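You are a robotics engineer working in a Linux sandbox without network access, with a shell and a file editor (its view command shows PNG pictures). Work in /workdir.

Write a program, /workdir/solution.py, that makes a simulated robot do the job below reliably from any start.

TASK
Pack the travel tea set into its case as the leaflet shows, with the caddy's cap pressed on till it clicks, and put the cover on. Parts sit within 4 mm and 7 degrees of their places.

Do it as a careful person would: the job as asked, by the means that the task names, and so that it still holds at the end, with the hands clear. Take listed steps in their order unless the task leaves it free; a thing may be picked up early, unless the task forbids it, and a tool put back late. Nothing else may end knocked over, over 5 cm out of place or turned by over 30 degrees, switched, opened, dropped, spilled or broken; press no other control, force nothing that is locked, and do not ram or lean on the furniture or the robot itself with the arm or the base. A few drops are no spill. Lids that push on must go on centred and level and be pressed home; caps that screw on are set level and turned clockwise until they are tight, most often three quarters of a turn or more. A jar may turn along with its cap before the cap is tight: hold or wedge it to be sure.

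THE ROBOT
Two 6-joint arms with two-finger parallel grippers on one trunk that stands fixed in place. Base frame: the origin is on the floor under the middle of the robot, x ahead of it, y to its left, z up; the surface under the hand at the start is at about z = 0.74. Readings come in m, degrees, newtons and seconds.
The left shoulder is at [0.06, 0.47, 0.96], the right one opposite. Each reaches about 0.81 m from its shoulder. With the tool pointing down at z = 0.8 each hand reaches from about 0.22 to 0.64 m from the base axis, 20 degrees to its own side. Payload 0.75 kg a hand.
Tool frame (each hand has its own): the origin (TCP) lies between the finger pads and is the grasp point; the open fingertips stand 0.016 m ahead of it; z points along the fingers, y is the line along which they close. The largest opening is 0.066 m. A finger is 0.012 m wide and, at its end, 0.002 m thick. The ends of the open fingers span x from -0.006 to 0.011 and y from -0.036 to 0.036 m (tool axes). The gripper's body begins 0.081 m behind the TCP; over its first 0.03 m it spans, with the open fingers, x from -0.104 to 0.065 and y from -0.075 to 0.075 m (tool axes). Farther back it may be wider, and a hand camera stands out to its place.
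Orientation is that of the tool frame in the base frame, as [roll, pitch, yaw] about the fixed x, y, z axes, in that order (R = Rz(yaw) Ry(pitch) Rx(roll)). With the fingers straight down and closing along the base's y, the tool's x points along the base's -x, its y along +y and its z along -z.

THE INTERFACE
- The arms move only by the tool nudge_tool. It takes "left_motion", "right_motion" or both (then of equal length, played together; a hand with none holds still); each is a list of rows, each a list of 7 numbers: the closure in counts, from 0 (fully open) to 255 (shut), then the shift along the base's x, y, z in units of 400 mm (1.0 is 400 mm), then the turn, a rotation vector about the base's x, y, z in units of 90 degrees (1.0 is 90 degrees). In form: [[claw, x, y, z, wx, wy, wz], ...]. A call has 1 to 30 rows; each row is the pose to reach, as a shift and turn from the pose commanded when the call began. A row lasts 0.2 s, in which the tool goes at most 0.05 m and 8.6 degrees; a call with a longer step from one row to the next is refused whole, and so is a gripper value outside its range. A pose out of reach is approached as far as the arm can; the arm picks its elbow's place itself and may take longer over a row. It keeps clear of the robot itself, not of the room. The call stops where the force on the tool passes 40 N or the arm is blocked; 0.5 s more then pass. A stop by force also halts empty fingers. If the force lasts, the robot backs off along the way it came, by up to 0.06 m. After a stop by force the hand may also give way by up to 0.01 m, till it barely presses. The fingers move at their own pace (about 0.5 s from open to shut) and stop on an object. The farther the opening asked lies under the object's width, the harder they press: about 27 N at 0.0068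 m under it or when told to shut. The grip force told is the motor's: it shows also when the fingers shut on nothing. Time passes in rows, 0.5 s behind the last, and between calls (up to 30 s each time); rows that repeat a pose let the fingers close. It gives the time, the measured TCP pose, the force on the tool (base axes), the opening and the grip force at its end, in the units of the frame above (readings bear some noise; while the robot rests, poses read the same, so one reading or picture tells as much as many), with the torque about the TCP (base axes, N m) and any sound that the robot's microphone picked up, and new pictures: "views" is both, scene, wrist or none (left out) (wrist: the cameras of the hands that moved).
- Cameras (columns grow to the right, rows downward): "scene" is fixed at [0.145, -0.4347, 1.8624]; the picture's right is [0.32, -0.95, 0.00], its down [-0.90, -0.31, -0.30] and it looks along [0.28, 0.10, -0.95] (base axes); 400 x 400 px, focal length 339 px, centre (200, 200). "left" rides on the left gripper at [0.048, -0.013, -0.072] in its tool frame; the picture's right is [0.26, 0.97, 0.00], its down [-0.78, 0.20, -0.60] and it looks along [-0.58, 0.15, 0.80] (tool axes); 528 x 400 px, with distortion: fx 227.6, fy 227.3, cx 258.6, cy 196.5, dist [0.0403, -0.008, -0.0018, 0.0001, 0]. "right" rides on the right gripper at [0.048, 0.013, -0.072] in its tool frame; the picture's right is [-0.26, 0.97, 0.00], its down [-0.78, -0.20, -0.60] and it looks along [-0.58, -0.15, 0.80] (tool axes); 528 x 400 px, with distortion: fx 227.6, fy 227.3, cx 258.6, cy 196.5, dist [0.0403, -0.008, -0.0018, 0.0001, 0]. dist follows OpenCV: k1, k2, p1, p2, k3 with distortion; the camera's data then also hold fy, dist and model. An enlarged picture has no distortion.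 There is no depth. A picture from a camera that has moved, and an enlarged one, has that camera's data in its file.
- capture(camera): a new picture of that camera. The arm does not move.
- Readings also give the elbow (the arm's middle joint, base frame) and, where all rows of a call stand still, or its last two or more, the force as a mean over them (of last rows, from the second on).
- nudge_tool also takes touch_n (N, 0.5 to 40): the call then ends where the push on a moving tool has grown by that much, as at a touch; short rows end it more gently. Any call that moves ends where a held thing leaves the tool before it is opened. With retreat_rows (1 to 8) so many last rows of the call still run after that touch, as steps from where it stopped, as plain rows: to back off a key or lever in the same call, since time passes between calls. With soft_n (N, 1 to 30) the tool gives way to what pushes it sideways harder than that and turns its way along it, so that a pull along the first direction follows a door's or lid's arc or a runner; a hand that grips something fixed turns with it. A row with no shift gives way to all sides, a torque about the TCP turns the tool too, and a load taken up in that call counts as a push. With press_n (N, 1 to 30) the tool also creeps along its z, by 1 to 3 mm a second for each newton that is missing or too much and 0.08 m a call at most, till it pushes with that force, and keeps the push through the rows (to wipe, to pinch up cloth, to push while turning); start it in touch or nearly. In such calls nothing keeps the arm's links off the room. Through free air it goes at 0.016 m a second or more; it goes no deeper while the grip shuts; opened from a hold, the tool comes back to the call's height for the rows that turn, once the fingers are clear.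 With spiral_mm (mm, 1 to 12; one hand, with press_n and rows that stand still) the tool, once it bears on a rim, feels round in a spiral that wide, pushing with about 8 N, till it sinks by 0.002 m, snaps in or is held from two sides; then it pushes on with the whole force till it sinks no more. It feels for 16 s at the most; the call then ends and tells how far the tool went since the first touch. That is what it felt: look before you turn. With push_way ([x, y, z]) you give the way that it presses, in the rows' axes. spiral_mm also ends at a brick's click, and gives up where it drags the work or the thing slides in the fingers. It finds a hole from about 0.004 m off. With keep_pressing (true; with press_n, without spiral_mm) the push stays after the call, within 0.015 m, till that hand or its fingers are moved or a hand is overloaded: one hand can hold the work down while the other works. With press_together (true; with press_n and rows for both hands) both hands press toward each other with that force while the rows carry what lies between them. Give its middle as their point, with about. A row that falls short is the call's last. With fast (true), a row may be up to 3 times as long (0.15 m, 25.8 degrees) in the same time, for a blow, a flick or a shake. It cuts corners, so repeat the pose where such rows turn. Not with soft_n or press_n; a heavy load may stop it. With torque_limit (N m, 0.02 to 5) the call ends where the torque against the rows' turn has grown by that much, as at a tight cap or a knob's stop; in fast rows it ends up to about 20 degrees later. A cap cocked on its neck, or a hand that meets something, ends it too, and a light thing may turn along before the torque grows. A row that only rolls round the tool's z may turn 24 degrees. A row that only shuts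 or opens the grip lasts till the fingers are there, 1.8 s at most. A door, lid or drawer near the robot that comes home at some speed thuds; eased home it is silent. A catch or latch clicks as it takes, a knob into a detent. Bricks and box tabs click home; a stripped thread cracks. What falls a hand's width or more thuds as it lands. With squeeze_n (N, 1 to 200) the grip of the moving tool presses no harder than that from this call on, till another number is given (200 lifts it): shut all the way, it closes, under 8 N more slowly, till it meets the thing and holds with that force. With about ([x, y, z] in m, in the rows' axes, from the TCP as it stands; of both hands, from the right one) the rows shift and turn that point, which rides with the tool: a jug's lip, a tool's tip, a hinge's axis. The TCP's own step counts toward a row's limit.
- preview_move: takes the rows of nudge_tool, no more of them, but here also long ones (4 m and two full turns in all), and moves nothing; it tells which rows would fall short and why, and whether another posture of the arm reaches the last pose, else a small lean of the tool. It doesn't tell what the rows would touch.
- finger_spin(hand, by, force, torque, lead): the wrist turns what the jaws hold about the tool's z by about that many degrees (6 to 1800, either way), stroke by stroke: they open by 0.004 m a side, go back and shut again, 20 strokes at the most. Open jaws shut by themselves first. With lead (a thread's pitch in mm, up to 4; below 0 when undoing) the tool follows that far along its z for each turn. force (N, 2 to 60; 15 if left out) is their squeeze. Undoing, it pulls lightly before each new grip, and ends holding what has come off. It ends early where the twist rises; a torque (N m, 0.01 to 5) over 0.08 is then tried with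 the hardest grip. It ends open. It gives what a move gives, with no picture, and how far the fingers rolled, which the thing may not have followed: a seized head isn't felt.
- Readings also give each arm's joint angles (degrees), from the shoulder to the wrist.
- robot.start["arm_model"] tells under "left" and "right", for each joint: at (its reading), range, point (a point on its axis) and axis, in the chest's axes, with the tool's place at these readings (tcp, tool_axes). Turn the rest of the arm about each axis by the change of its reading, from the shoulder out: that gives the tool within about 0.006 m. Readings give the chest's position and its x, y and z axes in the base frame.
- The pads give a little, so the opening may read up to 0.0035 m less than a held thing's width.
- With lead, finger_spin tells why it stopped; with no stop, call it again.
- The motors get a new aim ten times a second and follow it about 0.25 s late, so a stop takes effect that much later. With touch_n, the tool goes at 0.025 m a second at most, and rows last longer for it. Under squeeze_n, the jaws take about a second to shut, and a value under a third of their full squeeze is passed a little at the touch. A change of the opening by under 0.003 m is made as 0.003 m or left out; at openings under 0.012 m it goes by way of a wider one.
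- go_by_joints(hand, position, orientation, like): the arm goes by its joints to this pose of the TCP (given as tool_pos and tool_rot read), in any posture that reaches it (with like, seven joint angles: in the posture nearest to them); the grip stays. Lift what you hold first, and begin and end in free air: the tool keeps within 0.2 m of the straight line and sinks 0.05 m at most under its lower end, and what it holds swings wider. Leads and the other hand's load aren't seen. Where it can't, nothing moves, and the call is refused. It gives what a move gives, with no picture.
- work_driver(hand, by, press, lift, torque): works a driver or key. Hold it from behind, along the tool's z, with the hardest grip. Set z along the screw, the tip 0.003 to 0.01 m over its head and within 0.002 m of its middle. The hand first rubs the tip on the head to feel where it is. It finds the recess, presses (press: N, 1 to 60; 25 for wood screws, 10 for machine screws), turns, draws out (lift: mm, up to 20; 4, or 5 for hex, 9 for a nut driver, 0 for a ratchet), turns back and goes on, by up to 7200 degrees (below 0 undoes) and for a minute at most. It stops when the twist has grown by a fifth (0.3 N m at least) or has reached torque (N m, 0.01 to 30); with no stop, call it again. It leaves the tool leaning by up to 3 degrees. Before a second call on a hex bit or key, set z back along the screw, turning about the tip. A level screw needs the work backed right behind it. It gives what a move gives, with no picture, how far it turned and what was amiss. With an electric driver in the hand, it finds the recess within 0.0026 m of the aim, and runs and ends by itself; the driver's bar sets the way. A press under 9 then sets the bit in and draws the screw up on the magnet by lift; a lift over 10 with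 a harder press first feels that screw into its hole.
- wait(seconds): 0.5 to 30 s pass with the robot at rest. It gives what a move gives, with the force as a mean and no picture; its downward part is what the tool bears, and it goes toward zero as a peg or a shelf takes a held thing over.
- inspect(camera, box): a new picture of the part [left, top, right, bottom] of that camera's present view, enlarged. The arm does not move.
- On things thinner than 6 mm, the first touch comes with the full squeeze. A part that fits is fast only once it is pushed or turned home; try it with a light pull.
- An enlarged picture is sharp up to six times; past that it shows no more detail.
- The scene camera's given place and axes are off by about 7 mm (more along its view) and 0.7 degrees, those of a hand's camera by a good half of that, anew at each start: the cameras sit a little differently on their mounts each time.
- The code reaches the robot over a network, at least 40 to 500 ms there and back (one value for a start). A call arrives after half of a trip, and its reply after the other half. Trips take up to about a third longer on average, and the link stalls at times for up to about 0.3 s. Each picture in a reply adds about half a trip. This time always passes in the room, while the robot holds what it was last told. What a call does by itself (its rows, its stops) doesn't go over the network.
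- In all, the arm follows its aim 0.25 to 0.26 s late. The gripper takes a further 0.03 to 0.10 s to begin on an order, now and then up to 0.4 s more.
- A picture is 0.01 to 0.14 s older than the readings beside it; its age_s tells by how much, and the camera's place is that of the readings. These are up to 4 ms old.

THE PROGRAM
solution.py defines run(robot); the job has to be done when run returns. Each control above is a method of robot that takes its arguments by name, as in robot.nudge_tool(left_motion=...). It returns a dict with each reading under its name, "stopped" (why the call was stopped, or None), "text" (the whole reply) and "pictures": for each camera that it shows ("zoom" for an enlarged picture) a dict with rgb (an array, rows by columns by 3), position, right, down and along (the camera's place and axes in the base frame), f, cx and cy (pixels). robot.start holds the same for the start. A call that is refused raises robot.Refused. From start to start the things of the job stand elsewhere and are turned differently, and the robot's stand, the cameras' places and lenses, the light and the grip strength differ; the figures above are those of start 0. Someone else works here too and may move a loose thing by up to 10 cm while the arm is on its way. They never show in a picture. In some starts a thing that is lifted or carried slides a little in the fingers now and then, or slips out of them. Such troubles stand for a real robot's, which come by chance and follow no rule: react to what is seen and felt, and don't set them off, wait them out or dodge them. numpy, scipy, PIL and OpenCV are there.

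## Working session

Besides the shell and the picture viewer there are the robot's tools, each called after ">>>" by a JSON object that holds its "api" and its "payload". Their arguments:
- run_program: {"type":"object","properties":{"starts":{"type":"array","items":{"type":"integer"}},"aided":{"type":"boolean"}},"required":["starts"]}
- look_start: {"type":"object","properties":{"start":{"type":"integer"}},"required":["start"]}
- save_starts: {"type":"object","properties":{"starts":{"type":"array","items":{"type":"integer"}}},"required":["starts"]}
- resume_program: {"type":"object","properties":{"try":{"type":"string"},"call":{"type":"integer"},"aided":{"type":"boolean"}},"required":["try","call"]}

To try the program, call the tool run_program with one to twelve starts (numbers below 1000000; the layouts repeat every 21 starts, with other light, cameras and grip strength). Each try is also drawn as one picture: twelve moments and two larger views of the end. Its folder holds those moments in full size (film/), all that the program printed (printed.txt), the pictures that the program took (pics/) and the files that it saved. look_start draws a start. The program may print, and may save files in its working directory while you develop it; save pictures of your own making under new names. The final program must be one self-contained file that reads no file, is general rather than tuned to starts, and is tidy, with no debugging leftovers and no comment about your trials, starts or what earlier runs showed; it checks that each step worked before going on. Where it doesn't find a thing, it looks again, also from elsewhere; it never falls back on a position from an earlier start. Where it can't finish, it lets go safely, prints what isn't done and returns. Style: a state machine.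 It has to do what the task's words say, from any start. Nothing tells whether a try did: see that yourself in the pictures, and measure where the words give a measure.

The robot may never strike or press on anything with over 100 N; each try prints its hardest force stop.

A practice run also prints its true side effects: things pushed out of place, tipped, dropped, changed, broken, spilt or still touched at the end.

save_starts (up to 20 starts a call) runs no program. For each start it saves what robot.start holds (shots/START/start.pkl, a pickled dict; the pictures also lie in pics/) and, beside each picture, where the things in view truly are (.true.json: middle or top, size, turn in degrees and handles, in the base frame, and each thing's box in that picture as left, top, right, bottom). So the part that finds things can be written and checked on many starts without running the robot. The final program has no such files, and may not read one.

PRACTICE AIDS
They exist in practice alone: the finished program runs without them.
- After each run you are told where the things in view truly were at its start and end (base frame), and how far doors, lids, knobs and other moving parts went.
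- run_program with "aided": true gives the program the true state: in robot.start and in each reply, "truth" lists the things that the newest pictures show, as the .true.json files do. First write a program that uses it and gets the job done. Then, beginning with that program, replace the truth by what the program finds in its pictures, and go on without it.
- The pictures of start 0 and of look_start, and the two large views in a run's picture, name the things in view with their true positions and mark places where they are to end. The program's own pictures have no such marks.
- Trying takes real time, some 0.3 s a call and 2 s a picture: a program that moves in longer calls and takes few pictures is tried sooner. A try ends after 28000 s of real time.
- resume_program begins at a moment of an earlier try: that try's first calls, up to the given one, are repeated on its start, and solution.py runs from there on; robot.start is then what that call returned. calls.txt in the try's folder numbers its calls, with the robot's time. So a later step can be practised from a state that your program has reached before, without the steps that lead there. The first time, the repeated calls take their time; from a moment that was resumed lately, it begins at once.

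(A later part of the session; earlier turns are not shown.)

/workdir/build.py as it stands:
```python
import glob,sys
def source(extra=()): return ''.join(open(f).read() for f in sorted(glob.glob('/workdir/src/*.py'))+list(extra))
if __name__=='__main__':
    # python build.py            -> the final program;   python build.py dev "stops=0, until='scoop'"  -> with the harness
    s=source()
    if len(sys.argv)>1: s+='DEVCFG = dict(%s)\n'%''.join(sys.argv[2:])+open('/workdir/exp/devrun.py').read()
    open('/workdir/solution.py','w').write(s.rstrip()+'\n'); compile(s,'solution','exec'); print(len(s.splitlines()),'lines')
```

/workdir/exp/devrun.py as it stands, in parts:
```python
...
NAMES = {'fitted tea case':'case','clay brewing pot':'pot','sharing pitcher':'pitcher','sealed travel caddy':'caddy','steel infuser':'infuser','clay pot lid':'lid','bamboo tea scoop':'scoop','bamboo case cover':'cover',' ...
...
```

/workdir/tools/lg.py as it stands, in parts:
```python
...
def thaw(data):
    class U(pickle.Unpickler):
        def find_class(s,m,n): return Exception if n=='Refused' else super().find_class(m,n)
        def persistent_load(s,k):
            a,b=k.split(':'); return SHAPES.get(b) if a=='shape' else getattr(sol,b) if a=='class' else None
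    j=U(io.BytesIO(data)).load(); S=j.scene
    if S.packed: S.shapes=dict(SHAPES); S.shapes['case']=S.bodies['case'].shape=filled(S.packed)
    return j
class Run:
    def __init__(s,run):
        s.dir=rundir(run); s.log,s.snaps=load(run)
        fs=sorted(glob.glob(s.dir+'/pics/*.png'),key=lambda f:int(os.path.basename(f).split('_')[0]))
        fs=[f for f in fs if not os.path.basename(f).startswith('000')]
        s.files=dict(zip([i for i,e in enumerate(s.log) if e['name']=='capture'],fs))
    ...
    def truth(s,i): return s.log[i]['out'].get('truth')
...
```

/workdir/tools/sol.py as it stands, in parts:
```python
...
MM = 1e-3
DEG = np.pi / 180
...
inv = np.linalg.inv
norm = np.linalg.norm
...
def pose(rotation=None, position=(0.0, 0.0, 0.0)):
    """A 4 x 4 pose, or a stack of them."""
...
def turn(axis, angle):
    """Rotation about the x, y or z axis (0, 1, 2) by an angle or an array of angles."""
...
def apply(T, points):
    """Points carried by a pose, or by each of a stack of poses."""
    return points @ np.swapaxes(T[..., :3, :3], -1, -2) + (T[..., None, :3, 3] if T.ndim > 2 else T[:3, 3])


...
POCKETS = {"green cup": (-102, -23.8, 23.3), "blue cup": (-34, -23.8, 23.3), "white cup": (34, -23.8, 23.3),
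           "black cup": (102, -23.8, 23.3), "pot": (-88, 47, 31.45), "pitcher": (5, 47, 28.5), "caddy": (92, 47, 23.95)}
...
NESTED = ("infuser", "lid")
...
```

```bash
cd /workdir/tools && cat > n1.py <<'EOF'
from lg import *
# nested things: measured miss at each check, and the true one
for d in sorted(sum((glob.glob('/workdir/runs/%s_*'%p) for p in sys.argv[1:]),[])):
    R=Run(os.path.basename(d)); R.__init__(os.path.basename(d)); out=[]
    def true(i,n):
        for j in range(i,0,-1):
            tr=R.truth(j) or []; c=[t for t in tr if t['name']=='fitted tea case']; x=[t for t in tr if NAMES.get(t['name'])==n]
            if c and x:
                c=c[0]; C=inv(pose(turn(2,c['yaw']*DEG),np.array(c['centre'])*[1,1,0])); return apply(C,np.array(x[0]['centre']))[:2]/MM-POCKETS['pot'][:2]
    for k in sorted(k for k in R.snaps if k[0]=='state' and k[2]=='accept'):
        j=thaw(R.snaps[k]); n=j.name
        if n not in('pot',*NESTED): continue
        S=j.scene; m=apply(inv(S.bodies['case'].T),S.bodies[n].middle)[:2]/MM-POCKETS['pot'][:2]; t=true(k[1],n)
        out.append('%s m%s t%s %.1f/%.1f'%(n[:3],m.round(1),t.round(1),norm(m),norm(t)))
    print(d[-12:],' | '.join(out))
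EOF
python n1.py 025 028
```

```text
s/025_start1 pot m[1.9 2.1] t[1.1 1.5] 2.8/1.9 | inf m[-0.2 -0.2] t[0.2 0.5] 0.3/0.5 | lid m[-1.8  1.5] t[-1.9  1.4] 2.3/2.4
/025_start14 pot m[ 0.1 -0.4] t[ 0.1 -1. ] 0.5/1.0 | inf m[ 0.7 -1. ] t[ 0.1 -1. ] 1.2/1.0 | lid m[-0.1 -0.2] t[ 0.3 -0.1] 0.2/0.3
/025_start16 pot m[-1.6 -0.2] t[-1.5  0.6] 1.6/1.6 | inf m[ 0.7 -1.5] t[ 0.7 -1.1] 1.7/1.3 | lid m[-0.8 -0.7] t[-0.6  0.7] 1.1/0.9
/025_start18 pot m[0.9 1.9] t[0. 2.] 2.1/2.0 | inf m[0.6 0.6] t[0. 2.] 0.9/2.0 | lid m[-1.   1.8] t[-2.  2.] 2.1/2.8
/025_start42 pot m[-1.4  0. ] t[-1.1 -0.5] 1.4/1.2 | inf m[0.1 1.2] t[-0.4  0.8] 1.2/0.8 | lid m[-0.3  1.5] t[0.6 1. ] 1.5/1.2
/025_start44 pot m[0.4 1.8] t[0.2 1.2] 1.9/1.3 | inf m[0.6 0.6] t[1.1 0.2] 0.9/1.1 | lid m[ 0.9 -0.3] t[ 1.  -0.8] 1.0/1.3
/025_start47 pot m[ 0.8 -1.9] t[ 1. -2.] 2.0/2.2 | inf m[ 1.5 -1.2] t[ 2. -1.] 1.9/2.2 | lid m[ 0.8 -0.3] t[ 1. -1.] 0.9/1.4
/025_start52 pot m[-1.3  1.4] t[-1.5  0.6] 1.9/1.6 | inf m[-0.1 -0.8] t[-0.7 -1.5] 0.8/1.6 | lid m[-0.6  1.2] t[-0.5  0.5] 1.4/0.7
/025_start54 pot m[ 0.6 -0.6] t[ 0.8 -0.1] 0.9/0.8 | inf m[ 1.5 -0.2] t[1.  0.8] 1.5/1.3 | lid m[0.5 0.5] t[1.  0.8] 0.7/1.3
/025_start55 pot m[-0.8 -0.7] t[-0.4 -0.9] 1.0/1.0 | inf m[1.3 0. ] t[1.6 0. ] 1.3/1.6 | lid m[ 0.2 -0.8] t[ 0.6 -0.9] 0.8/1.1
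/025_start58 pot m[-1.7  1.1] t[-1.7  1.6] 2.1/2.3 | inf m[-0.1 -0.1] t[-0.6  0.7] 0.2/0.9 | lid m[-0.1 -0.6] t[-0.6  0.7] 0.6/0.9
/025_start61 pot m[-0.9  1.6] t[-2.2  1. ] 1.9/2.4 | inf m[-0.5  1. ] t[-1.2  1. ] 1.1/1.5 | lid m[-0.9  0.1] t[-1.3 -1. ] 0.9/1.7
028_start200 pot m[0.1 1.1] t[0.6 0.1] 1.1/0.6 | inf m[-0.7 -1.2] t[-0.4 -0.9] 1.4/1.0 | lid m[-0.5  1.2] t[-0.4  1.1] 1.3/1.2
028_start201 pot m[-0.2  1.8] t[0.2 2. ] 1.8/2.0 | inf m[0.6 1.1] t[0.2 2. ] 1.3/2.0 | lid m[ 1.  -0.3] t[ 0.8 -0.1] 1.0/0.8
028_start202 pot m[ 0.4 -0.7] t[ 0.6 -0.9] 0.8/1.1 | inf m[-0.3  0.7] t[-0.4  0.1] 0.7/0.4 | lid m[ 0.1 -1.1] t[-0.4 -0.9] 1.1/1.0
028_start203 pot m[-2.  -1.7] t[-1.1 -1.8] 2.6/2.1 | inf m[-1.8  1.3] t[-2.4  1.6] 2.2/2.9 | lid m[-2.   0.1] t[-1.9 -0.6] 2.0/2.0
028_start204 pot m[1.5 2.1] t[0.9 1.8] 2.5/2.0 | inf m[0.6 0. ] t[-0.2  0.9] 0.6/0.9 | lid m[-0.9  0.1] t[-1.2  1. ] 0.9/1.5
028_start205 pot m[-0.8 -0.1] t[-0.4 -0.3] 0.8/0.5 | inf m[-1.9  1.5] t[-1.7  1.6] 2.4/2.3 | lid m[-0.9 -0.7] t[-0.6  0.7] 1.2/0.9
028_start206 pot m[ 0.1 -0.2] t[ 0.7 -0.3] 0.3/0.7 | inf m[-1.8  1.3] t[-1.6  1.4] 2.2/2.1 | lid m[-0.7  2.2] t[-0.6  1.6] 2.3/1.7
028_start207 pot m[0.6 1.6] t[0. 2.] 1.7/2.0 | inf m[0.1 0.3] t[0. 1.] 0.3/1.0 | lid m[-0.  -0.9] t[ 0. -1.] 0.9/1.0
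028_start208 pot m[-0.3  0. ] t[-1.3 -1. ] 0.3/1.7 | inf m[-1.5  0.3] t[-2.3 -1. ] 1.5/2.5 | lid m[-1.3  0.3] t[-3.2  0.1] 1.3/3.2
028_start209 pot m[1.1 0.6] t[0.2 0.5] 1.2/0.5 | inf m[-0.8 -0.6] t[-0.8 -0.5] 1.0/1.0 | lid m[ 0.4 -0.1] t[ 0.2 -0.5] 0.4/0.6
028_start210 pot m[-0.6  0.7] t[-1.1 -0.5] 0.9/1.2 | inf m[-0.9 -0.1] t[-2.  -0.7] 0.9/2.2 | lid m[-0.7  1.3] t[-0.1 -0.2] 1.5/0.2
028_start211 pot m[2.4 0.1] t[ 1.2 -0.5] 2.4/1.3 | inf m[0.2 0.2] t[-0.8  0.5] 0.3/1.0 | lid m[-2.1  1.7] t[-2.9  1.4] 2.7/3.2
```

```bash
cd /workdir/runs && sed -n '/== black cup/,/== pitcher/p' 028_start208/trace.txt | cut -c1-170 | sed -n '12,40p'; echo; sed -n '/== green cup/,/== white/p' 028_start211/trace.txt | cut -c1-170 | head -12; echo; sed -n '/== scoop right/,/== white/p' 028_start204/trace.txt | cut -c1-170; echo;  sed -n '/== infuser right/,/== lid/p' 028_start203/trace.txt | cut -c1-170 | sed -n '5,30p'
```

```text
   look 241: 3 seen  | held 0.93 [ 1.5 -4.7  0.6] tilt 1/1 grip [-0. -0.  0. -0. -0.  0.]
242 line_up black cup w=43.8 f=[ -4.5 -11.    0.6]
   look 243: 3 seen  | held 0.87 [ 2.1 -4.2  1.5] tilt 1/1 grip [-0.2 -0.1  0.5  0.4  0.2  0.1]
   look 245: 2 seen  | held 0.87 [ 3.9 -2.8 -1. ] tilt 1/1 grip [ 0.6  0.3 -1.6  0.2 -0.6  0.1]
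245 set_down black cup w=43.8 f=[ 0.7 -0.1  3.1]
      246 miss [ 0.6 -1.  -0.4] f [1.4 2.1 2.8] gap 5.8
      247 miss [0.5 0.4 1.3] f [0.7 2.9 5.3] gap -0.1
247 release black cup w=43.8 f=[0.7 2.9 5.3]
   look 251: 4 seen | black cup 0.97 [ 3.2 -2.5 -0.2] tilt 0/0 
== black cup right cost 0.0 tilt 0/0 seat t=518 cpu=73 wall=637
   look 256: 4 seen | black cup 1.00 [ 3.  -2.9 -0.1] tilt 0/0 
   look 258: 4 seen | black cup 0.93 [ 3.1 -2.9  0.1] tilt 0/0 
261 carry black cup w=45.1 f=[1.5 5.  4.4]
   look 263: 3 seen  | held 0.92 [ 3.  -3.  -1.3] tilt 0/1 grip [ 0.   0.2 -1.8  0.2 -0.1 -0.2]
265 line_up black cup w=45.1 f=[11.4  4.5 -2. ]
   look 266: 3 seen | case 0.93 [ 1.9 -3.7 -0.5] tilt 0/0 yaw 0.2 | held 0.82 [ 2.4 -4.3 -0.7] tilt 2/0 grip [-0.4 -0.1  0.  -0.4  1.6 -0.2]
   look 268: 3 seen | case 0.92 [ 2.1 -3.9 -0.5] tilt 0/0 yaw 0.2 | held 0.88 [ 1.4 -4.7  1.2] tilt 2/2 grip [-0.8 -0.3  1.  -0.3 -0.2 -0.2]
   look 270: 2 seen | case 0.93 [ 1.7 -3.8 -0.5] tilt 0/0 yaw 0.1 | held 0.91 [ 1. -5. -0.] tilt 0/1 grip [-0.8 -0.3  1.  -0.5 -0.1 -0.2]
270 insert black cup w=45.1 f=[2.1 1.3 3.2]
      271 miss [-0.3  1.1 -0.1] f [1.1 1.4 2.5] gap 19.6
      272 miss [-0.1  0.2  1.2] f [10.9  4.7 -4.1] gap 20.7
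      273 miss [-0.2  0.6 -0. ] f [1.5 0.5 3.2] gap 9.0
      274 miss [0.8 0.4 2.9] f [-1.5  0.4  9.8] gap 0.9
   look 275: 2 seen  | held 0.92 [ 1.9 -4.8  0.5] tilt 0/1 grip [-0.7 -0.2  0.8 -0.4  0.3 -0.2]
275 release black cup w=45.1 f=[-1.5  0.4  9.8]
   look 279: 3 seen | black cup 1.00 [ 1.7 -4.3  0.1] tilt 1/0 
279 accept black cup w=58.1 f=[ 0.1  0.  -6.1]
== pitcher left cost 1.7 tilt 0/0 [0.31, -0.015, 0.74] t=562 cpu=76 wall=679

== green cup left cost 2.3 tilt 26/26 seat t=146 cpu=56 wall=316
   look 74: 6 seen | green cup 0.98 [-0.1  2.4  0.1] tilt 0/0 
   look 76: 5 seen | green cup 0.97 [0.2 2.4 0.3] tilt 0/0 
79 carry green cup w=45.2 f=[-0.6  2.5  3.7]
   look 81: 4 seen  | held 0.89 [0.3 1.5 2.5] tilt 1/0 grip [ 1.   0.1  1.9 -0.3  1.   0.1]
82 line_up green cup w=45.2 f=[-11.3  16.4   0.2]
   look 83: 2 seen | case 0.89 [ 0.7  2.9 -0.6] tilt 0/0 yaw 0.4 | held 0.89 [1.1 2.3 0.5] tilt 1/1 grip [ 0.7 -0.1  1.9 -0.6  0.4  0.2]
   look 85: 2 seen | case 0.87 [ 0.8  3.3 -0.6] tilt 0/0 yaw 0.4 | held 0.94 [1.3 2.1 0.7] tilt 4/4 grip [ 0.2 -0.1  6.9 -0.5  3.8  0.2]
   look 87: 2 seen | case 0.89 [ 0.9  3.5 -0.6] tilt 0/0 yaw 0.5 | held 0.92 [1.1 1.8 0.7] tilt 0/0 grip [ 0.1 -0.   7.1 -0.1  3.8  0.1]
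87 carry green cup w=44.2 f=[-4.4  3.8  2.1]
   look 89: 2 seen  | held 0.94 [1.2 2.  1. ] tilt 1/1 grip [ 0.1 -0.1 -0.2 -0.2 -0.1  0.1]
91 line_up green cup w=44.2 f=[  8.9 -18.9  -2.5]

== scoop right cost 0.2 tilt 0/0 seat t=151 cpu=41 wall=315
   look 70: 5 seen | scoop 0.96 [1.5 1.  0.2] tilt 0/0 yaw 0.3 
   look 72: 3 seen | scoop 0.96 [1.6 1.  0.1] tilt 0/0 yaw 0.3 
76 carry scoop w=20.8 f=[-0.3 -3.   4.1]
   look 78: 4 seen  | held 0.89 [ 1.4  0.  -0.5] tilt 0/0 yaw 0.1 grip [-1.5 -0.  -0.2 -0.2  0.4 -0.1]
80 line_up scoop w=20.8 f=[-8.2 -5.5  1.3]
   look 81: 2 seen | case 0.89 [ 0.5  1.6 -0.3] tilt 0/0 yaw -0.1 | held 0.89 [ 1.5 -0.4 -1.3] tilt 0/0 yaw -0.3 grip [-1.4  0.1 -0.2  0.1  0.2 -0. ]
   look 83: 4 seen | case 0.82 [ 1.1  1.4 -0.3] tilt 0/0 yaw -0.1 | held 0.89 [ 1.8  0.4 -1.6] tilt 0/0 yaw -0.1 grip [-1.3 -0.  -0.2 -0.3  0.2 -0.1]
   look 85: 4 seen | case 0.79 [ 1.2  1.5 -0.3] tilt 0/0 yaw 0.0 | held 0.89 [ 2.7  0.4 -1. ] tilt 0/0 yaw 0.1 grip [-1.1 -0.1 -0.1 -0.4 -0.  -0.1]
85 insert scoop w=20.8 f=[1.  0.5 4.4]
      86 miss [0.1 1.1 0.3] f [0.1 1.7 2.9] gap 9.4
      87 miss [-0.6  0.2 -0.8] f [ 2.6  2.7 -0.5] gap 8.3
      88 miss [0.9 0.5 2.8] f [-0.6  0.   6.8] gap 1.5
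      89 miss [1.  0.6 3.3] f [-2.2 -2.4  9.7] gap 1.5
   look 90: 4 seen  | held 0.90 [ 1.9  0.1 -0.9] tilt 2/3 yaw -0.0 grip [-1.5 -0.   0.2 -0.   2.2 -0.1]
      92 miss [1.9 1.4 2.7] f [-3.6 -2.2  7.3] gap 1.3
      93 miss [1.9 1.3 3.2] f [-2.3 -1.6  7.8] gap 1.3
   look 94: 4 seen  | held 0.92 [ 2.2 -0.3 -1.2] tilt 2/3 yaw 0.0 grip [-2.   0.   0.6  0.1  4.4  0.1]
      96 miss [1.7 1.4 3.2] f [ 8.9  7.3 -1.7] gap 2.2
      97 miss [1.8 1.3 3.4] f [-7.4 -7.9  5.9] gap 1.5
   look 98: 2 seen  | held 0.91 [ 2.1  0.7 -0.7] tilt 2/3 yaw -0.3 grip [-2.4  0.   1.   0.2  6.4  0.1]
98 retry scoop w=20.8 f=[-7.4 -7.9  5.9]
98 carry scoop w=20.8 f=[-7.4 -7.9  5.9]
   look 100: 2 seen  | held 0.91 [ 2.1 -0.  -0.6] tilt 2/3 yaw 0.2 grip [-2.5  0.1  1.1  0.5  6.4  0.1]
101 line_up scoop w=20.8 f=[-6.9 -7.3  0.7]
   look 102: 2 seen | case 0.91 [ 1.4  1.3 -0.3] tilt 0/0 yaw -0.1 | held 0.89 [ 2.1 -0.1 -0.8] tilt 0/1 yaw -0.2 grip [ 0.1 -0.  -0.1 -0.3  0.  -0. ]
   look 104: 4 seen | case 0.83 [ 2.2  1.7 -0.2] tilt 0/0 yaw -0.1 | held 0.91 [ 2.6 -0.1 -0.7] tilt 0/1 yaw -0.4 grip [ 0.1 -0.  -0.  -0.3 -0.  -0.1]
   look 106: 2 seen | case 0.84 [ 1.9  1.4 -0.2] tilt 0/0 yaw -0.1 | held 0.90 [ 2.9  0.7 -0.2] tilt 0/1 yaw -0.2 grip [ 0.1 -0.1  0.1 -0.2 -0.1 -0.1]
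106 insert scoop w=20.8 f=[-7.3 -4.9  2.7]
      107 miss [-0.3 -0.1  0.5] f [0.7 0.7 3. ] gap 9.6
      108 miss [ 0.  -0.2  1.6] f [-2.2  1.5  5.6] gap 0.3
      109 miss [ 0.3 -0.1  2. ] f [1.  1.1 8.4] gap 0.0
   look 110: 2 seen  | held 0.88 [ 2.8  0.  -0.5] tilt 1/0 yaw -0.0 grip [ 0.2 -0.  -0.2 -0.  -0.6 -0.2]
110 release scoop w=20.8 f=[1.  1.1 8.4]
   look 114: 5 seen | scoop 0.97 [ 2.1  2.4 -0.5] tilt 1/0 yaw 0.2 
114 accept scoop w=33.8 f=[ 0.6  0.3 -4.1]
== white cup right cost 0.2 tilt 9/9 seat t=237 cpu=51 wall=409

   look 491: 3 seen  | held 0.92 [ 2.7 -5.  -0.8] tilt 1/1 grip [-0.   0.1 -2.5  0.1 -0.2 -0.2]
492 line_up infuser w=52.7 f=[12.7  7.5 -3.4]
   look 493: 2 seen | case 0.84 [-1.4 -3.8 -0.4] tilt 0/0 yaw -0.7 | held 0.85 [-0.6 -5.7 -1.8] tilt 0/1 grip [-0.1  0.1 -2.4  0.1 -0.3 -0.2]
   look 495: 2 seen | case 0.81 [-1.4 -3.6 -0.4] tilt 0/0 yaw -0.7 | held 0.84 [-0.6 -6.  -2. ] tilt 0/0 grip [-0.1  0.1 -2.5  0.2 -0.3 -0.2]
   look 497: 2 seen | case 0.82 [-1.6 -3.7 -0.4] tilt 0/0 yaw -0.8 | held 0.81 [-0.4 -5.4 -1.4] tilt 0/0 grip [-0.1  0.1 -2.4  0.1 -0.3 -0.2]
497 insert infuser w=52.7 f=[2.  0.6 3.7]
      498 miss [-0.1  0.8  0.2] f [1.  0.9 3.4] gap 30.3
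      499 miss [-0.2  0.8  1.8] f [2.2 1.8 4.7] gap 21.4
      500 miss [ 4.7  4.5 12.9] f [-3.7 -2.7  8.7] gap 11.9
   look 501: 2 seen  | held 0.79 [-0.8 -5.5 -1.7] tilt 21/21 grip [  5.6   0.8  -2.    2.8 -22.9   0.3]
   BLOCKED 501 ('out of reach',) ['run', 'run_', 'step', 'insert', 'follow']
501 recover infuser w=52.7 f=[-3.7 -2.7  8.7]
503 retry infuser w=52.7 f=[-0.1  0.1 -6.3]
503 carry infuser w=52.7 f=[-0.1  0.1 -6.3]
   look 504: 2 seen  | held 0.80 [-1.  -6.8 -1.9] tilt 22/22 grip [  5.5   0.9  -1.9   2.9 -23.5   0.3]
505 line_up infuser w=52.7 f=[2.6 0.7 2.9]
   look 506: 3 seen | case 0.69 [-2.3 -4.5 -0.4] tilt 0/0 yaw -0.4 | held 0.81 [-0.8 -7.  -2.2] tilt 1/1 grip [-0.   0.1 -0.2  0.3 -0.4 -0.1]
   look 508: 3 seen | case 0.69 [-2.7 -4.6 -0.4] tilt 0/0 yaw -0.1 | held 0.82 [-0.6 -6.7 -2. ] tilt 0/0 grip [ 0.   0.1 -0.4  0.3 -0.4 -0.1]
   look 510: 3 seen | case 0.67 [-2.8 -4.7 -0.4] tilt 0/0 yaw -0.1 | held 0.83 [-1.5 -6.6 -1.7] tilt 0/0 grip [ 0.1  0.1 -0.5  0.3 -0.4 -0.1]
510 insert infuser w=52.6 f=[1.5 1.  3.3]
      511 miss [-0.5  0.  -1.6] f [-2.7 -0.3  2.6] gap 28.5
      512 miss [-1.5 -0.2 -1.4] f [13.1  2.6 -5.7] gap 28.7
      513 miss [-1.1  0.  -1.1] f [-16.   -4.    1.7] gap 29.0
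      514 miss [-0.3  0.1 -1.3] f [-18.4  -4.6   1.7] gap 28.8
      515 miss [-0.7 -0.2 -2.7] f [-16.   -4.3   2.6] gap 17.0
      516 miss [2.1 0.3 0.9] f [-10.5  -2.9   3.4] gap -0.8
```

```bash
cd /workdir && python build.py dev "stops=6, blocked=14, calls=1500, cpu=900, wall=3300, seed=5, tilt=(3,35), modes=['lift','lift','way','way','goal'], drop=['pot','pitcher','caddy','infuser','cover'], steps=[['white cup','black cup'],['pot','pitcher','caddy'],['infuser'],['cover']]"
```

```text
2107 lines
```

>>> {"api": "run_program", "payload": {"starts": [212,213,214,215,216,217,218,219,220,221], "aided": true}}

```text
start 212: the program ran to its end; ended at 714 s after 303 calls; force stops 0; side effects: none; picture: runs/029_start212/film.png
truly, at the start (base frame, m): fitted tea case middle [0.48, -0.354, 0.753], turned -86.0 degrees; clay brewing pot middle [0.58, -0.03, 0.771], turned -90.0 degrees; sharing pitcher middle [0.652, -0.014, 0.77], turned -96.0 degrees; sealed travel caddy middle [0.58, -0.122, 0.779], turned -90.0 degrees; tasting cup middle [0.292, -0.198, 0.757], turned -115.0 degrees; tasting cup middle [0.404, 0.052, 0.765], turned 140.0 degrees; tasting cup middle [0.34, -0.122, 0.765], turned -90.0 degrees; tasting cup middle [0.42, -0.03, 0.765], turned -90.0 degrees; steel infuser middle [0.585, 0.069, 0.766], turned -144.0 degrees; clay pot lid middle [0.5, 0.062, 0.761], turned -90.0 degrees; bamboo tea scoop middle [0.34, 0.02, 0.755], turned -90.0 degrees; bamboo case cover middle [0.451, -0.704, 0.8], turned -54.0 degrees; travel caddy cap middle [0.5, -0.03, 0.756], turned -90.0 degrees; checked towel middle [0.394, 0.3, 0.762], its own corners [[0.302, 0.399, 0.771], [0.302, 0.193, 0.774], [0.489, 0.206, 0.746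], [0.5, 0.417, 0.746]], 36% lying open; tea ware board middle [0.46, -0.03, 0.744], turned -90.0 degrees; bamboo washing basket middle [0.5, 0.3, 0.777], turned -90.0 degrees
truly, at the end (base frame, m): fitted tea case middle [0.48, -0.354, 0.753], turned -86.0 degrees; clay brewing pot middle [0.52, -0.261, 0.773], turned -18.0 degrees; sharing pitcher middle [0.527, -0.357, 0.78], turned -31.0 degrees; sealed travel caddy middle [0.802, -0.827, 0.763], turned -71.0 degrees; tasting cup middle [0.292, -0.198, 0.757], turned -115.0 degrees; tasting cup middle [0.404, 0.052, 0.765], turned 140.0 degrees; tasting cup middle [0.458, -0.39, 0.767], turned -130.0 degrees; tasting cup middle [0.462, -0.458, 0.767], turned -91.0 degrees; steel infuser middle [0.585, 0.069, 0.766], turned -144.0 degrees; clay pot lid middle [0.5, 0.062, 0.761], turned -90.0 degrees; bamboo tea scoop middle [0.34, 0.02, 0.755], turned -90.0 degrees; bamboo case cover middle [0.451, -0.704, 0.8], turned -54.0 degrees; travel caddy cap middle [0.5, -0.03, 0.756], turned -90.0 degrees
301 finish pitcher w=66.0 f=[-12.   -0.8  -1.8]
END calls=304 t=714 cpu=128 wall=792 left: ['scoop', 'green cup', 'blue cup', 'caddy', 'cap', 'infuser', 'lid', 'cover'] {'blocked': 3, ('search', 'caddy'): 6, ('search', 'pot'): 2, ('search', 'pitcher'): 2}

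start 213: the program ran to its end; ended at 613 s after 322 calls; force stops 0; side effects: none; picture: runs/029_start213/film.png
truly, at the start (base frame, m): fitted tea case middle [0.567, -0.213, 0.753], turned -89.0 degrees; clay brewing pot middle [0.64, 0.062, 0.771], turned -141.0 degrees; sharing pitcher middle [0.63, 0.212, 0.778], turned -90.0 degrees; sealed travel caddy middle [0.724, 0.216, 0.771], turned -85.0 degrees; tasting cup middle [0.47, 0.028, 0.765], turned -90.0 degrees; tasting cup middle [0.47, 0.212, 0.765], turned -90.0 degrees; tasting cup middle [0.388, -0.034, 0.761], turned -163.0 degrees; tasting cup middle [0.48, 0.11, 0.765], turned -72.0 degrees; steel infuser middle [0.55, 0.028, 0.766], turned -90.0 degrees; clay pot lid middle [0.55, 0.212, 0.761], turned -90.0 degrees; bamboo tea scoop middle [0.412, 0.133, 0.755], turned -91.0 degrees; bamboo case cover middle [0.492, -0.561, 0.8], turned 129.0 degrees; travel caddy cap middle [0.55, 0.12, 0.756], turned -90.0 degrees; tea ware board middle [0.51, 0.12, 0.744], turned -90.0 degrees; checked towel middle [0.444, 0.45, 0.762], its own corners [[0.352, 0.549, 0.771], [0.352, 0.343, 0.774], [0.539, 0.356, 0.746], [0.55, 0.567, 0.746]], 36% lying open
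truly, at the end (base frame, m): fitted tea case middle [0.567, -0.213, 0.753], turned -89.0 degrees; clay brewing pot middle [0.613, -0.123, 0.773], turned 121.0 degrees; sharing pitcher middle [0.615, -0.216, 0.78], turned 154.0 degrees; sealed travel caddy middle [0.761, 0.247, 0.771], turned -86.0 degrees; tasting cup middle [0.501, 0.091, 0.765], turned -89.0 degrees; tasting cup middle [0.47, 0.212, 0.765], turned -90.0 degrees; tasting cup middle [0.545, -0.247, 0.767], turned 92.0 degrees; tasting cup middle [0.545, -0.316, 0.767], turned -116.0 degrees; steel infuser middle [0.55, 0.028, 0.766], turned -90.0 degrees; clay pot lid middle [0.55, 0.212, 0.761], turned -90.0 degrees; bamboo tea scoop middle [0.412, 0.133, 0.755], turned -91.0 degrees; bamboo case cover middle [0.492, -0.561, 0.8], turned 129.0 degrees; travel caddy cap middle [0.55, 0.12, 0.756], turned -90.0 degrees; checked towel middle [0.444, 0.45, 0.762], its own corners [[0.352, 0.549, 0.771], [0.352, 0.343, 0.774], [0.539, 0.356, 0.746], [0.55, 0.567, 0.746]], 36% lying open
320 finish caddy w=66.0 f=[ 6.8 -1.1  1.5]
END calls=323 t=613 cpu=90 wall=673 left: ['scoop', 'green cup', 'blue cup', 'caddy', 'cap', 'infuser', 'lid', 'cover'] {'pitcher': 3, 'blocked': 3, ('search', 'pitcher'): 2, 'caddy': 6, ('search', 'caddy'): 6, 'pot': 3, ('search', 'pot'): 2, ('searc

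start 214: the program ran to its end; ended at 957 s after 407 calls; force stops 0; side effects: tc caddy on the floor; picture: runs/029_start214/film.png
truly, at the start (base frame, m): fitted tea case middle [0.508, -0.169, 0.753], turned -88.0 degrees; clay brewing pot middle [0.595, 0.181, 0.771], turned 164.0 degrees; sharing pitcher middle [0.58, 0.262, 0.778], turned -90.0 degrees; sealed travel caddy middle [0.676, 0.256, 0.771], turned -121.0 degrees; tasting cup middle [0.413, 0.091, 0.765], turned 30.0 degrees; tasting cup middle [0.42, 0.262, 0.765], turned -90.0 degrees; tasting cup middle [0.304, 0.042, 0.765], turned -174.0 degrees; tasting cup middle [0.42, 0.17, 0.765], turned -90.0 degrees; steel infuser middle [0.583, 0.083, 0.766], turned -166.0 degrees; clay pot lid middle [0.5, 0.262, 0.761], turned -90.0 degrees; bamboo tea scoop middle [0.347, 0.194, 0.755], turned -97.0 degrees; bamboo case cover middle [0.451, -0.509, 0.8], turned 42.0 degrees; travel caddy cap middle [0.5, 0.17, 0.756], turned -90.0 degrees; tea ware board middle [0.46, 0.17, 0.744], turned -90.0 degrees; checked towel middle [0.394, 0.5, 0.762], its own corners [[0.302, 0.599, 0.771], [0.302, 0.393, 0.774], [0.489, 0.406, 0.746], [0.5, 0.617, 0.746]], 36% lying open
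truly, at the end (base frame, m): fitted tea case middle [0.508, -0.17, 0.753], turned -88.0 degrees; clay brewing pot middle [0.553, -0.079, 0.773], turned -147.0 degrees; sharing pitcher middle [0.555, -0.173, 0.78], turned 63.0 degrees; sealed travel caddy middle [0.382, -0.769, 0.023], turned 146.0 degrees; tasting cup middle [0.413, 0.091, 0.765], turned 30.0 degrees; tasting cup middle [0.42, 0.262, 0.765], turned -90.0 degrees; tasting cup middle [0.486, -0.204, 0.767], turned 154.0 degrees; tasting cup middle [0.488, -0.271, 0.767], turned -115.0 degrees; steel infuser middle [0.583, 0.083, 0.766], turned -166.0 degrees; clay pot lid middle [0.5, 0.262, 0.761], turned -90.0 degrees; bamboo tea scoop middle [0.347, 0.194, 0.755], turned -97.0 degrees; bamboo case cover middle [0.451, -0.509, 0.8], turned 42.0 degrees; travel caddy cap middle [0.5, 0.17, 0.756], turned -90.0 degrees; checked towel middle [0.394, 0.5, 0.762], its own corners [[0.302, 0.599, 0.771], [0.302, 0.393, 0.774], [0.489, 0.406, 0.746], [0.5, 0.617, 0.746]], 36% lying open; bamboo washing basket middle [0.5, 0.5, 0.777], turned -90.0 degrees
404 finish pot w=66.0 f=[16.4 12.2 -3.4]
END calls=408 t=957 cpu=157 wall=1046 left: ['scoop', 'green cup', 'blue cup', 'caddy', 'cap', 'infuser', 'lid', 'cover'] {'black cup': 3, 'pitcher': 3, 'blocked': 3, ('search', 'pitcher'): 4, ('search', 'caddy'): 6, ('search', 'pot'): 2}

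start 215: the program ran to its end; ended at 1085 s after 440 calls; force stops 0; side effects: none; picture: runs/029_start215/film.png
truly, at the start (base frame, m): fitted tea case middle [0.465, -0.171, 0.753], turned 0.0 degrees; clay brewing pot middle [0.669, 0.265, 0.763], turned -90.0 degrees; sharing pitcher middle [0.666, 0.175, 0.77], turned -61.0 degrees; sealed travel caddy middle [0.58, 0.078, 0.779], turned -90.0 degrees; tasting cup middle [0.42, 0.078, 0.765], turned -90.0 degrees; tasting cup middle [0.42, 0.262, 0.765], turned -90.0 degrees; tasting cup middle [0.275, 0.101, 0.76], turned 110.0 degrees; tasting cup middle [0.463, 0.167, 0.765], turned 8.0 degrees; steel infuser middle [0.5, 0.078, 0.766], turned -90.0 degrees; clay pot lid middle [0.5, 0.262, 0.761], turned -90.0 degrees; bamboo tea scoop middle [0.36, 0.175, 0.755], turned 146.0 degrees; bamboo case cover middle [0.437, -0.543, 0.8], turned -52.0 degrees; travel caddy cap middle [0.569, 0.141, 0.756], turned -93.0 degrees; tea ware board middle [0.46, 0.17, 0.744], turned -90.0 degrees; checked towel middle [0.394, 0.5, 0.762], its own corners [[0.302, 0.599, 0.771], [0.302, 0.393, 0.774], [0.489, 0.406, 0.746], [0.5, 0.617, 0.746]], 36% lying open; bamboo washing basket middle [0.5, 0.5, 0.777], turned -90.0 degrees
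truly, at the end (base frame, m): fitted tea case middle [0.465, -0.171, 0.753], turned 0.0 degrees; clay brewing pot middle [0.803, 0.299, 0.763], turned 25.0 degrees; sharing pitcher middle [0.471, -0.123, 0.78], turned -153.0 degrees; sealed travel caddy middle [0.558, -0.124, 0.781], turned -172.0 degrees; tasting cup middle [0.42, 0.078, 0.765], turned -90.0 degrees; tasting cup middle [0.42, 0.262, 0.765], turned -90.0 degrees; tasting cup middle [0.5, -0.197, 0.767], turned -90.0 degrees; tasting cup middle [0.566, -0.195, 0.767], turned -15.0 degrees; steel infuser middle [0.5, 0.078, 0.766], turned -90.0 degrees; clay pot lid middle [0.5, 0.262, 0.761], turned -90.0 degrees; bamboo tea scoop middle [0.36, 0.175, 0.755], turned 146.0 degrees; bamboo case cover middle [0.437, -0.543, 0.8], turned -52.0 degrees; travel caddy cap middle [0.569, 0.141, 0.756], turned -93.0 degrees; checked towel middle [0.394, 0.5, 0.762], its own corners [[0.302, 0.599, 0.771], [0.302, 0.393, 0.774], [0.489, 0.406, 0.746], [0.5, 0.617, 0.746]], 36% lying open; bamboo washing basket middle [0.5, 0.5, 0.777], turned -90.0 degrees
437 finish pot w=64.9 f=[ 0.1  0.2 -5.4]
END calls=441 t=1084 cpu=160 wall=1097 left: ['scoop', 'green cup', 'blue cup', 'pot', 'cap', 'infuser', 'lid', 'cover'] {'pot': 3, 'blocked': 3, ('search', 'pot'): 6, 'caddy': 3, ('search', 'caddy'): 2, 'pitcher': 3, ('search', 'pitcher'): 2, 'room'

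start 216: the program ran to its end; ended at 1031 s after 464 calls; force stops 0; side effects: none; picture: runs/029_start216/film.png
truly, at the start (base frame, m): fitted tea case middle [0.505, -0.137, 0.753], turned -93.0 degrees; clay brewing pot middle [0.674, 0.12, 0.763], turned -159.0 degrees; sharing pitcher middle [0.61, 0.303, 0.778], turned -147.0 degrees; sealed travel caddy middle [0.673, 0.218, 0.771], turned -109.0 degrees; tasting cup middle [0.442, 0.071, 0.765], turned 151.0 degrees; tasting cup middle [0.42, 0.262, 0.765], turned -90.0 degrees; tasting cup middle [0.349, 0.126, 0.765], turned -79.0 degrees; tasting cup middle [0.42, 0.17, 0.765], turned -90.0 degrees; steel infuser middle [0.536, 0.069, 0.766], turned -122.0 degrees; clay pot lid middle [0.5, 0.262, 0.761], turned -90.0 degrees; bamboo tea scoop middle [0.309, 0.243, 0.755], turned 54.0 degrees; bamboo case cover middle [0.443, -0.488, 0.8], turned -16.0 degrees; travel caddy cap middle [0.488, 0.183, 0.756], turned -67.0 degrees; checked towel middle [0.394, 0.5, 0.762], its own corners [[0.302, 0.599, 0.771], [0.302, 0.393, 0.774], [0.489, 0.406, 0.746], [0.5, 0.617, 0.746]], 36% lying open; bamboo washing basket middle [0.5, 0.5, 0.777], turned -90.0 degrees; tea ware board middle [0.46, 0.17, 0.744], turned -90.0 degrees
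truly, at the end (base frame, m): fitted tea case middle [0.506, -0.136, 0.753], turned -93.0 degrees; clay brewing pot middle [0.557, -0.05, 0.773], turned 155.0 degrees; sharing pitcher middle [0.553, -0.142, 0.78], turned -4.0 degrees; tasting cup middle [0.442, 0.071, 0.765], turned 151.0 degrees; tasting cup middle [0.42, 0.262, 0.765], turned -90.0 degrees; steel infuser middle [0.556, -0.051, 0.788], turned -114.0 degrees; clay pot lid middle [0.5, 0.262, 0.761], turned -90.0 degrees; bamboo tea scoop middle [0.309, 0.243, 0.755], turned 54.0 degrees; bamboo case cover middle [0.506, -0.135, 0.81], turned 87.0 degrees; travel caddy cap middle [0.488, 0.183, 0.756], turned -67.0 degrees; checked towel middle [0.394, 0.5, 0.762], its own corners [[0.302, 0.599, 0.771], [0.302, 0.393, 0.774], [0.489, 0.406, 0.746], [0.5, 0.617, 0.746]], 36% lying open; bamboo washing basket middle [0.5, 0.5, 0.777], turned -90.0 degrees
462 finish cover w=66.0 f=[-12.   -7.3  -2.8]
END calls=465 t=1031 cpu=194 wall=1152 left: ['scoop', 'green cup', 'blue cup', 'cap', 'lid'] {'pitcher': 7, 'blocked': 5, ('search', 'pitcher'): 2, ('search', 'pot'): 2, ('search', 'caddy'): 2, ('search', 'infuser'): 2, ('search', 'cover'): 2}

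start 217: the program ran to its end; ended at 1015 s after 445 calls; force stops 0; side effects: none; picture: runs/029_start217/film.png
truly, at the start (base frame, m): fitted tea case middle [0.475, -0.103, 0.753], turned 171.0 degrees; clay brewing pot middle [0.58, 0.27, 0.771], turned -90.0 degrees; sharing pitcher middle [0.679, 0.386, 0.77], turned -147.0 degrees; sealed travel caddy middle [0.58, 0.178, 0.779], turned -90.0 degrees; tasting cup middle [0.501, 0.146, 0.765], turned 47.0 degrees; tasting cup middle [0.42, 0.362, 0.765], turned -90.0 degrees; tasting cup middle [0.582, 0.11, 0.757], turned -107.0 degrees; tasting cup middle [0.392, 0.294, 0.765], turned 103.0 degrees; steel infuser middle [0.671, 0.292, 0.758], turned -163.0 degrees; clay pot lid middle [0.494, 0.337, 0.761], turned 145.0 degrees; bamboo tea scoop middle [0.34, 0.32, 0.755], turned -90.0 degrees; bamboo case cover middle [0.475, -0.451, 0.8], turned -117.0 degrees; travel caddy cap middle [0.508, 0.227, 0.756], turned -98.0 degrees; tea ware board middle [0.46, 0.27, 0.744], turned -90.0 degrees
truly, at the end (base frame, m): fitted tea case middle [0.475, -0.103, 0.753], turned 171.0 degrees; clay brewing pot middle [0.553, -0.163, 0.773], turned -117.0 degrees; sharing pitcher middle [0.461, -0.148, 0.78], turned 119.0 degrees; sealed travel caddy middle [0.376, -0.136, 0.781], turned 89.0 degrees; tasting cup middle [0.501, 0.146, 0.765], turned 47.0 degrees; tasting cup middle [0.42, 0.362, 0.765], turned -90.0 degrees; tasting cup middle [0.446, -0.075, 0.767], turned -73.0 degrees; tasting cup middle [0.378, -0.064, 0.767], turned 95.0 degrees; clay pot lid middle [0.494, 0.337, 0.761], turned 145.0 degrees; bamboo tea scoop middle [0.34, 0.32, 0.755], turned -90.0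 degrees; bamboo case cover middle [0.475, -0.451, 0.8], turned -117.0 degrees; travel caddy cap middle [0.508, 0.227, 0.756], turned -98.0 degrees; checked towel middle [0.394, 0.6, 0.762], its own corners [[0.302, 0.699, 0.771], [0.302, 0.493, 0.774], [0.489, 0.506, 0.746], [0.5, 0.717, 0.746]], 36% lying open; bamboo washing basket middle [0.5, 0.6, 0.777], turned -90.0 degrees; red t-shirt middle [0.599, 0.607, 0.783], its own corners (two of the hem, then the upper outer ends) [[0.518, 0.619, 0.747], [0.607, 0.634, 0.746], [0.618, 0.507, 0.746], [0.545, 0.683, 0.747]], the middle of its top edge [0.687, 0.547, 0.747], 16% lying open
443 finish infuser w=65.5 f=[-11.    6.8   0.2]
END calls=446 t=1015 cpu=222 wall=1061 left: ['scoop', 'green cup', 'blue cup', 'cap', 'infuser', 'lid', 'cover'] {'caddy': 5, 'blocked': 4, ('search', 'caddy'): 4, 'pot': 3, ('search', 'pot'): 2, ('search', 'pitcher'): 2, 'infuser': 4, ('search', 'i

start 218: the program ran to its end; ended at 1152 s after 550 calls; force stops 0; side effects: none; picture: runs/029_start218/film.png
truly, at the start (base frame, m): fitted tea case middle [0.504, -0.164, 0.753], turned -90.0 degrees; clay brewing pot middle [0.58, 0.17, 0.771], turned -90.0 degrees; sharing pitcher middle [0.676, 0.252, 0.77], turned 112.0 degrees; sealed travel caddy middle [0.664, 0.147, 0.771], turned -158.0 degrees; tasting cup middle [0.472, 0.076, 0.765], turned -153.0 degrees; tasting cup middle [0.42, 0.262, 0.765], turned -90.0 degrees; tasting cup middle [0.316, 0.102, 0.765], turned -65.0 degrees; tasting cup middle [0.4, 0.193, 0.765], turned -91.0 degrees; steel infuser middle [0.55, 0.078, 0.766], turned -20.0 degrees; clay pot lid middle [0.533, 0.266, 0.761], turned -39.0 degrees; bamboo tea scoop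 middle [0.34, 0.22, 0.755], turned -90.0 degrees; bamboo case cover middle [0.537, -0.52, 0.8], turned -160.0 degrees; travel caddy cap middle [0.464, 0.157, 0.756], turned 94.0 degrees; tea ware board middle [0.46, 0.17, 0.744], turned -90.0 degrees; checked towel middle [0.394, 0.5, 0.762], its own corners [[0.302, 0.599, 0.771], [0.302, 0.393, 0.774], [0.489, 0.406, 0.746], [0.5, 0.617, 0.746]], 36% lying open; bamboo washing basket middle [0.5, 0.5, 0.777], turned -90.0 degrees
truly, at the end (base frame, m): fitted tea case middle [0.504, -0.164, 0.753], turned -90.0 degrees; clay brewing pot middle [0.554, -0.075, 0.773], turned -113.0 degrees; tasting cup middle [0.472, 0.076, 0.765], turned -153.0 degrees; tasting cup middle [0.42, 0.262, 0.765], turned -90.0 degrees; steel infuser middle [0.554, -0.075, 0.788], turned -92.0 degrees; clay pot lid middle [0.533, 0.266, 0.761], turned -39.0 degrees; bamboo tea scoop middle [0.34, 0.22, 0.755], turned -90.0 degrees; bamboo case cover middle [0.504, -0.163, 0.81], turned -90.0 degrees; travel caddy cap middle [0.464, 0.157, 0.756], turned 94.0 degrees; checked towel middle [0.394, 0.5, 0.762], its own corners [[0.302, 0.599, 0.771], [0.302, 0.393, 0.774], [0.489, 0.406, 0.746], [0.5, 0.617, 0.746]], 36% lying open; bamboo washing basket middle [0.5, 0.5, 0.777], turned -90.0 degrees
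548 finish cover w=66.1 f=[-12.8  -6.1  -1.8]
END calls=551 t=1152 cpu=244 wall=1277 left: ['scoop', 'green cup', 'blue cup', 'cap', 'lid'] {'pitcher': 13, 'blocked': 5, ('search', 'pitcher'): 2, ('search', 'pot'): 2, ('search', 'caddy'): 2, 'infuser': 3, ('search', 'infuser'): 2, ('search', 'co

start 219: the program ran to its end; ended at 999 s after 516 calls; force stops 0; side effects: none; picture: runs/029_start219/film.png
truly, at the start (base frame, m): fitted tea case middle [0.474, -0.21, 0.753], turned 76.0 degrees; clay brewing pot middle [0.58, 0.17, 0.771], turned -90.0 degrees; sharing pitcher middle [0.678, 0.205, 0.77], turned -24.0 degrees; sealed travel caddy middle [0.601, 0.093, 0.779], turned -128.0 degrees; tasting cup middle [0.42, 0.078, 0.765], turned -90.0 degrees; tasting cup middle [0.392, 0.244, 0.765], turned -59.0 degrees; tasting cup middle [0.348, 0.117, 0.765], turned -92.0 degrees; tasting cup middle [0.573, 0.261, 0.765], turned 8.0 degrees; steel infuser middle [0.499, 0.1, 0.766], turned -15.0 degrees; clay pot lid middle [0.5, 0.262, 0.761], turned -90.0 degrees; bamboo tea scoop middle [0.31, 0.233, 0.755], turned 111.0 degrees; bamboo case cover middle [0.482, -0.553, 0.8], turned 17.0 degrees; travel caddy cap middle [0.5, 0.17, 0.756], turned -90.0 degrees; tea ware board middle [0.46, 0.17, 0.744], turned -90.0 degrees
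truly, at the end (base frame, m): fitted tea case middle [0.475, -0.21, 0.753], turned 76.0 degrees; clay brewing pot middle [0.406, -0.284, 0.773], turned -166.0 degrees; sharing pitcher middle [0.431, -0.194, 0.78], turned 109.0 degrees; sealed travel caddy middle [0.452, -0.11, 0.781], turned -166.0 degrees; tasting cup middle [0.397, 0.119, 0.768], turned 40.0 degrees; tasting cup middle [0.392, 0.244, 0.765], turned -59.0 degrees; tasting cup middle [0.507, -0.183, 0.767], turned -124.0 degrees; steel infuser middle [0.407, -0.284, 0.788], turned -115.0 degrees; clay pot lid middle [0.5, 0.262, 0.761], turned -90.0 degrees; bamboo tea scoop middle [0.31, 0.233, 0.755], turned 111.0 degrees; bamboo case cover middle [0.475, -0.21, 0.81], turned 76.0 degrees; travel caddy cap middle [0.5, 0.17, 0.756], turned -90.0 degrees; checked towel middle [0.394, 0.5, 0.762], its own corners [[0.302, 0.599, 0.771], [0.302, 0.393, 0.774], [0.489, 0.406, 0.746], [0.5, 0.617, 0.746]], 36% lying open; bamboo washing basket middle [0.5, 0.5, 0.777], turned -90.0 degrees
514 finish cover w=27.7 f=[-0.9 -0.1 -5.7]
END calls=517 t=999 cpu=140 wall=1101 left: ['scoop', 'green cup', 'blue cup', 'cap', 'lid'] {'blocked': 5, ('search', 'pot'): 2, 'caddy': 3, ('search', 'caddy'): 2, 'pitcher': 4, ('search', 'pitcher'): 2, 'infuser': 3, ('search', 'infuser'): 2, ('se

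start 220: the program ran to its end; ended at 1263 s after 587 calls; force stops 0; side effects: none; picture: runs/029_start220/film.png
truly, at the start (base frame, m): fitted tea case middle [0.514, -0.263, 0.753], turned -84.0 degrees; clay brewing pot middle [0.576, 0.065, 0.771], turned -90.0 degrees; sharing pitcher middle [0.637, 0.148, 0.774], turned -148.0 degrees; sealed travel caddy middle [0.523, -0.017, 0.779], turned -176.0 degrees; tasting cup middle [0.416, 0.011, 0.765], turned 163.0 degrees; tasting cup middle [0.417, 0.158, 0.765], turned -90.0 degrees; tasting cup middle [0.315, -0.072, 0.765], turned -145.0 degrees; tasting cup middle [0.39, 0.088, 0.765], turned -83.0 degrees; steel infuser middle [0.664, 0.066, 0.758], turned -171.0 degrees; clay pot lid middle [0.497, 0.158, 0.761], turned -90.0 degrees; bamboo tea scoop middle [0.337, 0.117, 0.755], turned -90.0 degrees; bamboo case cover middle [0.48, -0.651, 0.8], turned 170.0 degrees; travel caddy cap middle [0.496, 0.066, 0.756], turned -90.0 degrees; tea ware board middle [0.456, 0.066, 0.744], turned -90.0 degrees
truly, at the end (base frame, m): fitted tea case middle [0.514, -0.263, 0.753], turned -84.0 degrees; clay brewing pot middle [0.552, -0.169, 0.773], turned 166.0 degrees; tasting cup middle [0.416, 0.01, 0.765], turned 163.0 degrees; tasting cup middle [0.417, 0.158, 0.765], turned -90.0 degrees; steel infuser middle [0.551, -0.169, 0.788], turned -175.0 degrees; clay pot lid middle [0.497, 0.158, 0.761], turned -90.0 degrees; bamboo tea scoop middle [0.337, 0.117, 0.755], turned -90.0 degrees; bamboo case cover middle [0.516, -0.353, 0.828], turned -116.0 degrees; travel caddy cap middle [0.496, 0.066, 0.756], turned -90.0 degrees; checked towel middle [0.394, 0.4, 0.762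], its own corners [[0.302, 0.499, 0.771], [0.302, 0.293, 0.774], [0.489, 0.306, 0.746], [0.5, 0.517, 0.746]], 36% lying open; bamboo washing basket middle [0.5, 0.4, 0.777], turned -90.0 degrees
585 finish cover w=65.9 f=[8.6 7.5 1.6]
END calls=588 t=1263 cpu=119 wall=1226 left: ['scoop', 'green cup', 'blue cup', 'cap', 'lid', 'cover'] {'caddy': 3, 'blocked': 6, ('search', 'caddy'): 2, 'pot': 3, ('search', 'pot'): 2, 'pitcher': 4, ('search', 'pitcher'): 2, 'infuser': 3, ('search',

start 221: the program ran to its end; ended at 930 s after 497 calls; force stops 0; side effects: none; picture: runs/029_start221/film.png
truly, at the start (base frame, m): fitted tea case middle [0.524, -0.156, 0.753], turned -88.0 degrees; clay brewing pot middle [0.675, 0.198, 0.763], turned -104.0 degrees; sharing pitcher middle [0.638, 0.277, 0.774], turned -85.0 degrees; sealed travel caddy middle [0.58, 0.078, 0.779], turned -90.0 degrees; tasting cup middle [0.411, 0.087, 0.765], turned -85.0 degrees; tasting cup middle [0.42, 0.262, 0.765], turned -90.0 degrees; tasting cup middle [0.307, 0.012, 0.76], turned -14.0 degrees; tasting cup middle [0.42, 0.17, 0.765], turned -90.0 degrees; steel infuser middle [0.49, 0.071, 0.766], turned 167.0 degrees; clay pot lid middle [0.5, 0.262, 0.761], turned -90.0 degrees; bamboo tea scoop middle [0.303, 0.237, 0.755], turned -46.0 degrees; bamboo case cover middle [0.483, -0.489, 0.8], turned -98.0 degrees; travel caddy cap middle [0.5, 0.17, 0.756], turned -90.0 degrees; tea ware board middle [0.46, 0.17, 0.744], turned -90.0 degrees; checked towel middle [0.394, 0.5, 0.762], its own corners [[0.302, 0.599, 0.771], [0.302, 0.393, 0.774], [0.489, 0.406, 0.746], [0.5, 0.617, 0.746]], 36% lying open; bamboo washing basket middle [0.5, 0.5, 0.777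], turned -90.0 degrees
truly, at the end (base frame, m): fitted tea case middle [0.524, -0.156, 0.753], turned -88.0 degrees; clay brewing pot middle [0.569, -0.066, 0.773], turned 132.0 degrees; sharing pitcher middle [0.571, -0.159, 0.78], turned -114.0 degrees; tasting cup middle [0.411, 0.087, 0.765], turned -85.0 degrees; tasting cup middle [0.42, 0.262, 0.765], turned -90.0 degrees; steel infuser middle [0.567, -0.067, 0.788], turned -169.0 degrees; clay pot lid middle [0.5, 0.262, 0.761], turned -90.0 degrees; bamboo tea scoop middle [0.303, 0.237, 0.755], turned -47.0 degrees; bamboo case cover middle [0.524, -0.156, 0.81], turned 92.0 degrees; travel caddy cap middle [0.5, 0.17, 0.756], turned -90.0 degrees; checked towel middle [0.394, 0.5, 0.762], its own corners [[0.302, 0.599, 0.771], [0.302, 0.393, 0.774], [0.489, 0.406, 0.746], [0.5, 0.617, 0.746]], 36% lying open; bamboo washing basket middle [0.5, 0.5, 0.777], turned -90.0 degrees
495 finish cover w=27.8 f=[ 6.9  4.3 -3.5]
END calls=498 t=930 cpu=139 wall=1035 left: ['scoop', 'green cup', 'blue cup', 'cap', 'lid'] {'caddy': 5, 'blocked': 5, ('search', 'caddy'): 2, 'pitcher': 5, ('search', 'pitcher'): 2, ('search', 'pot'): 2, ('search', 'infuser'): 2, ('search', 'cover'
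```

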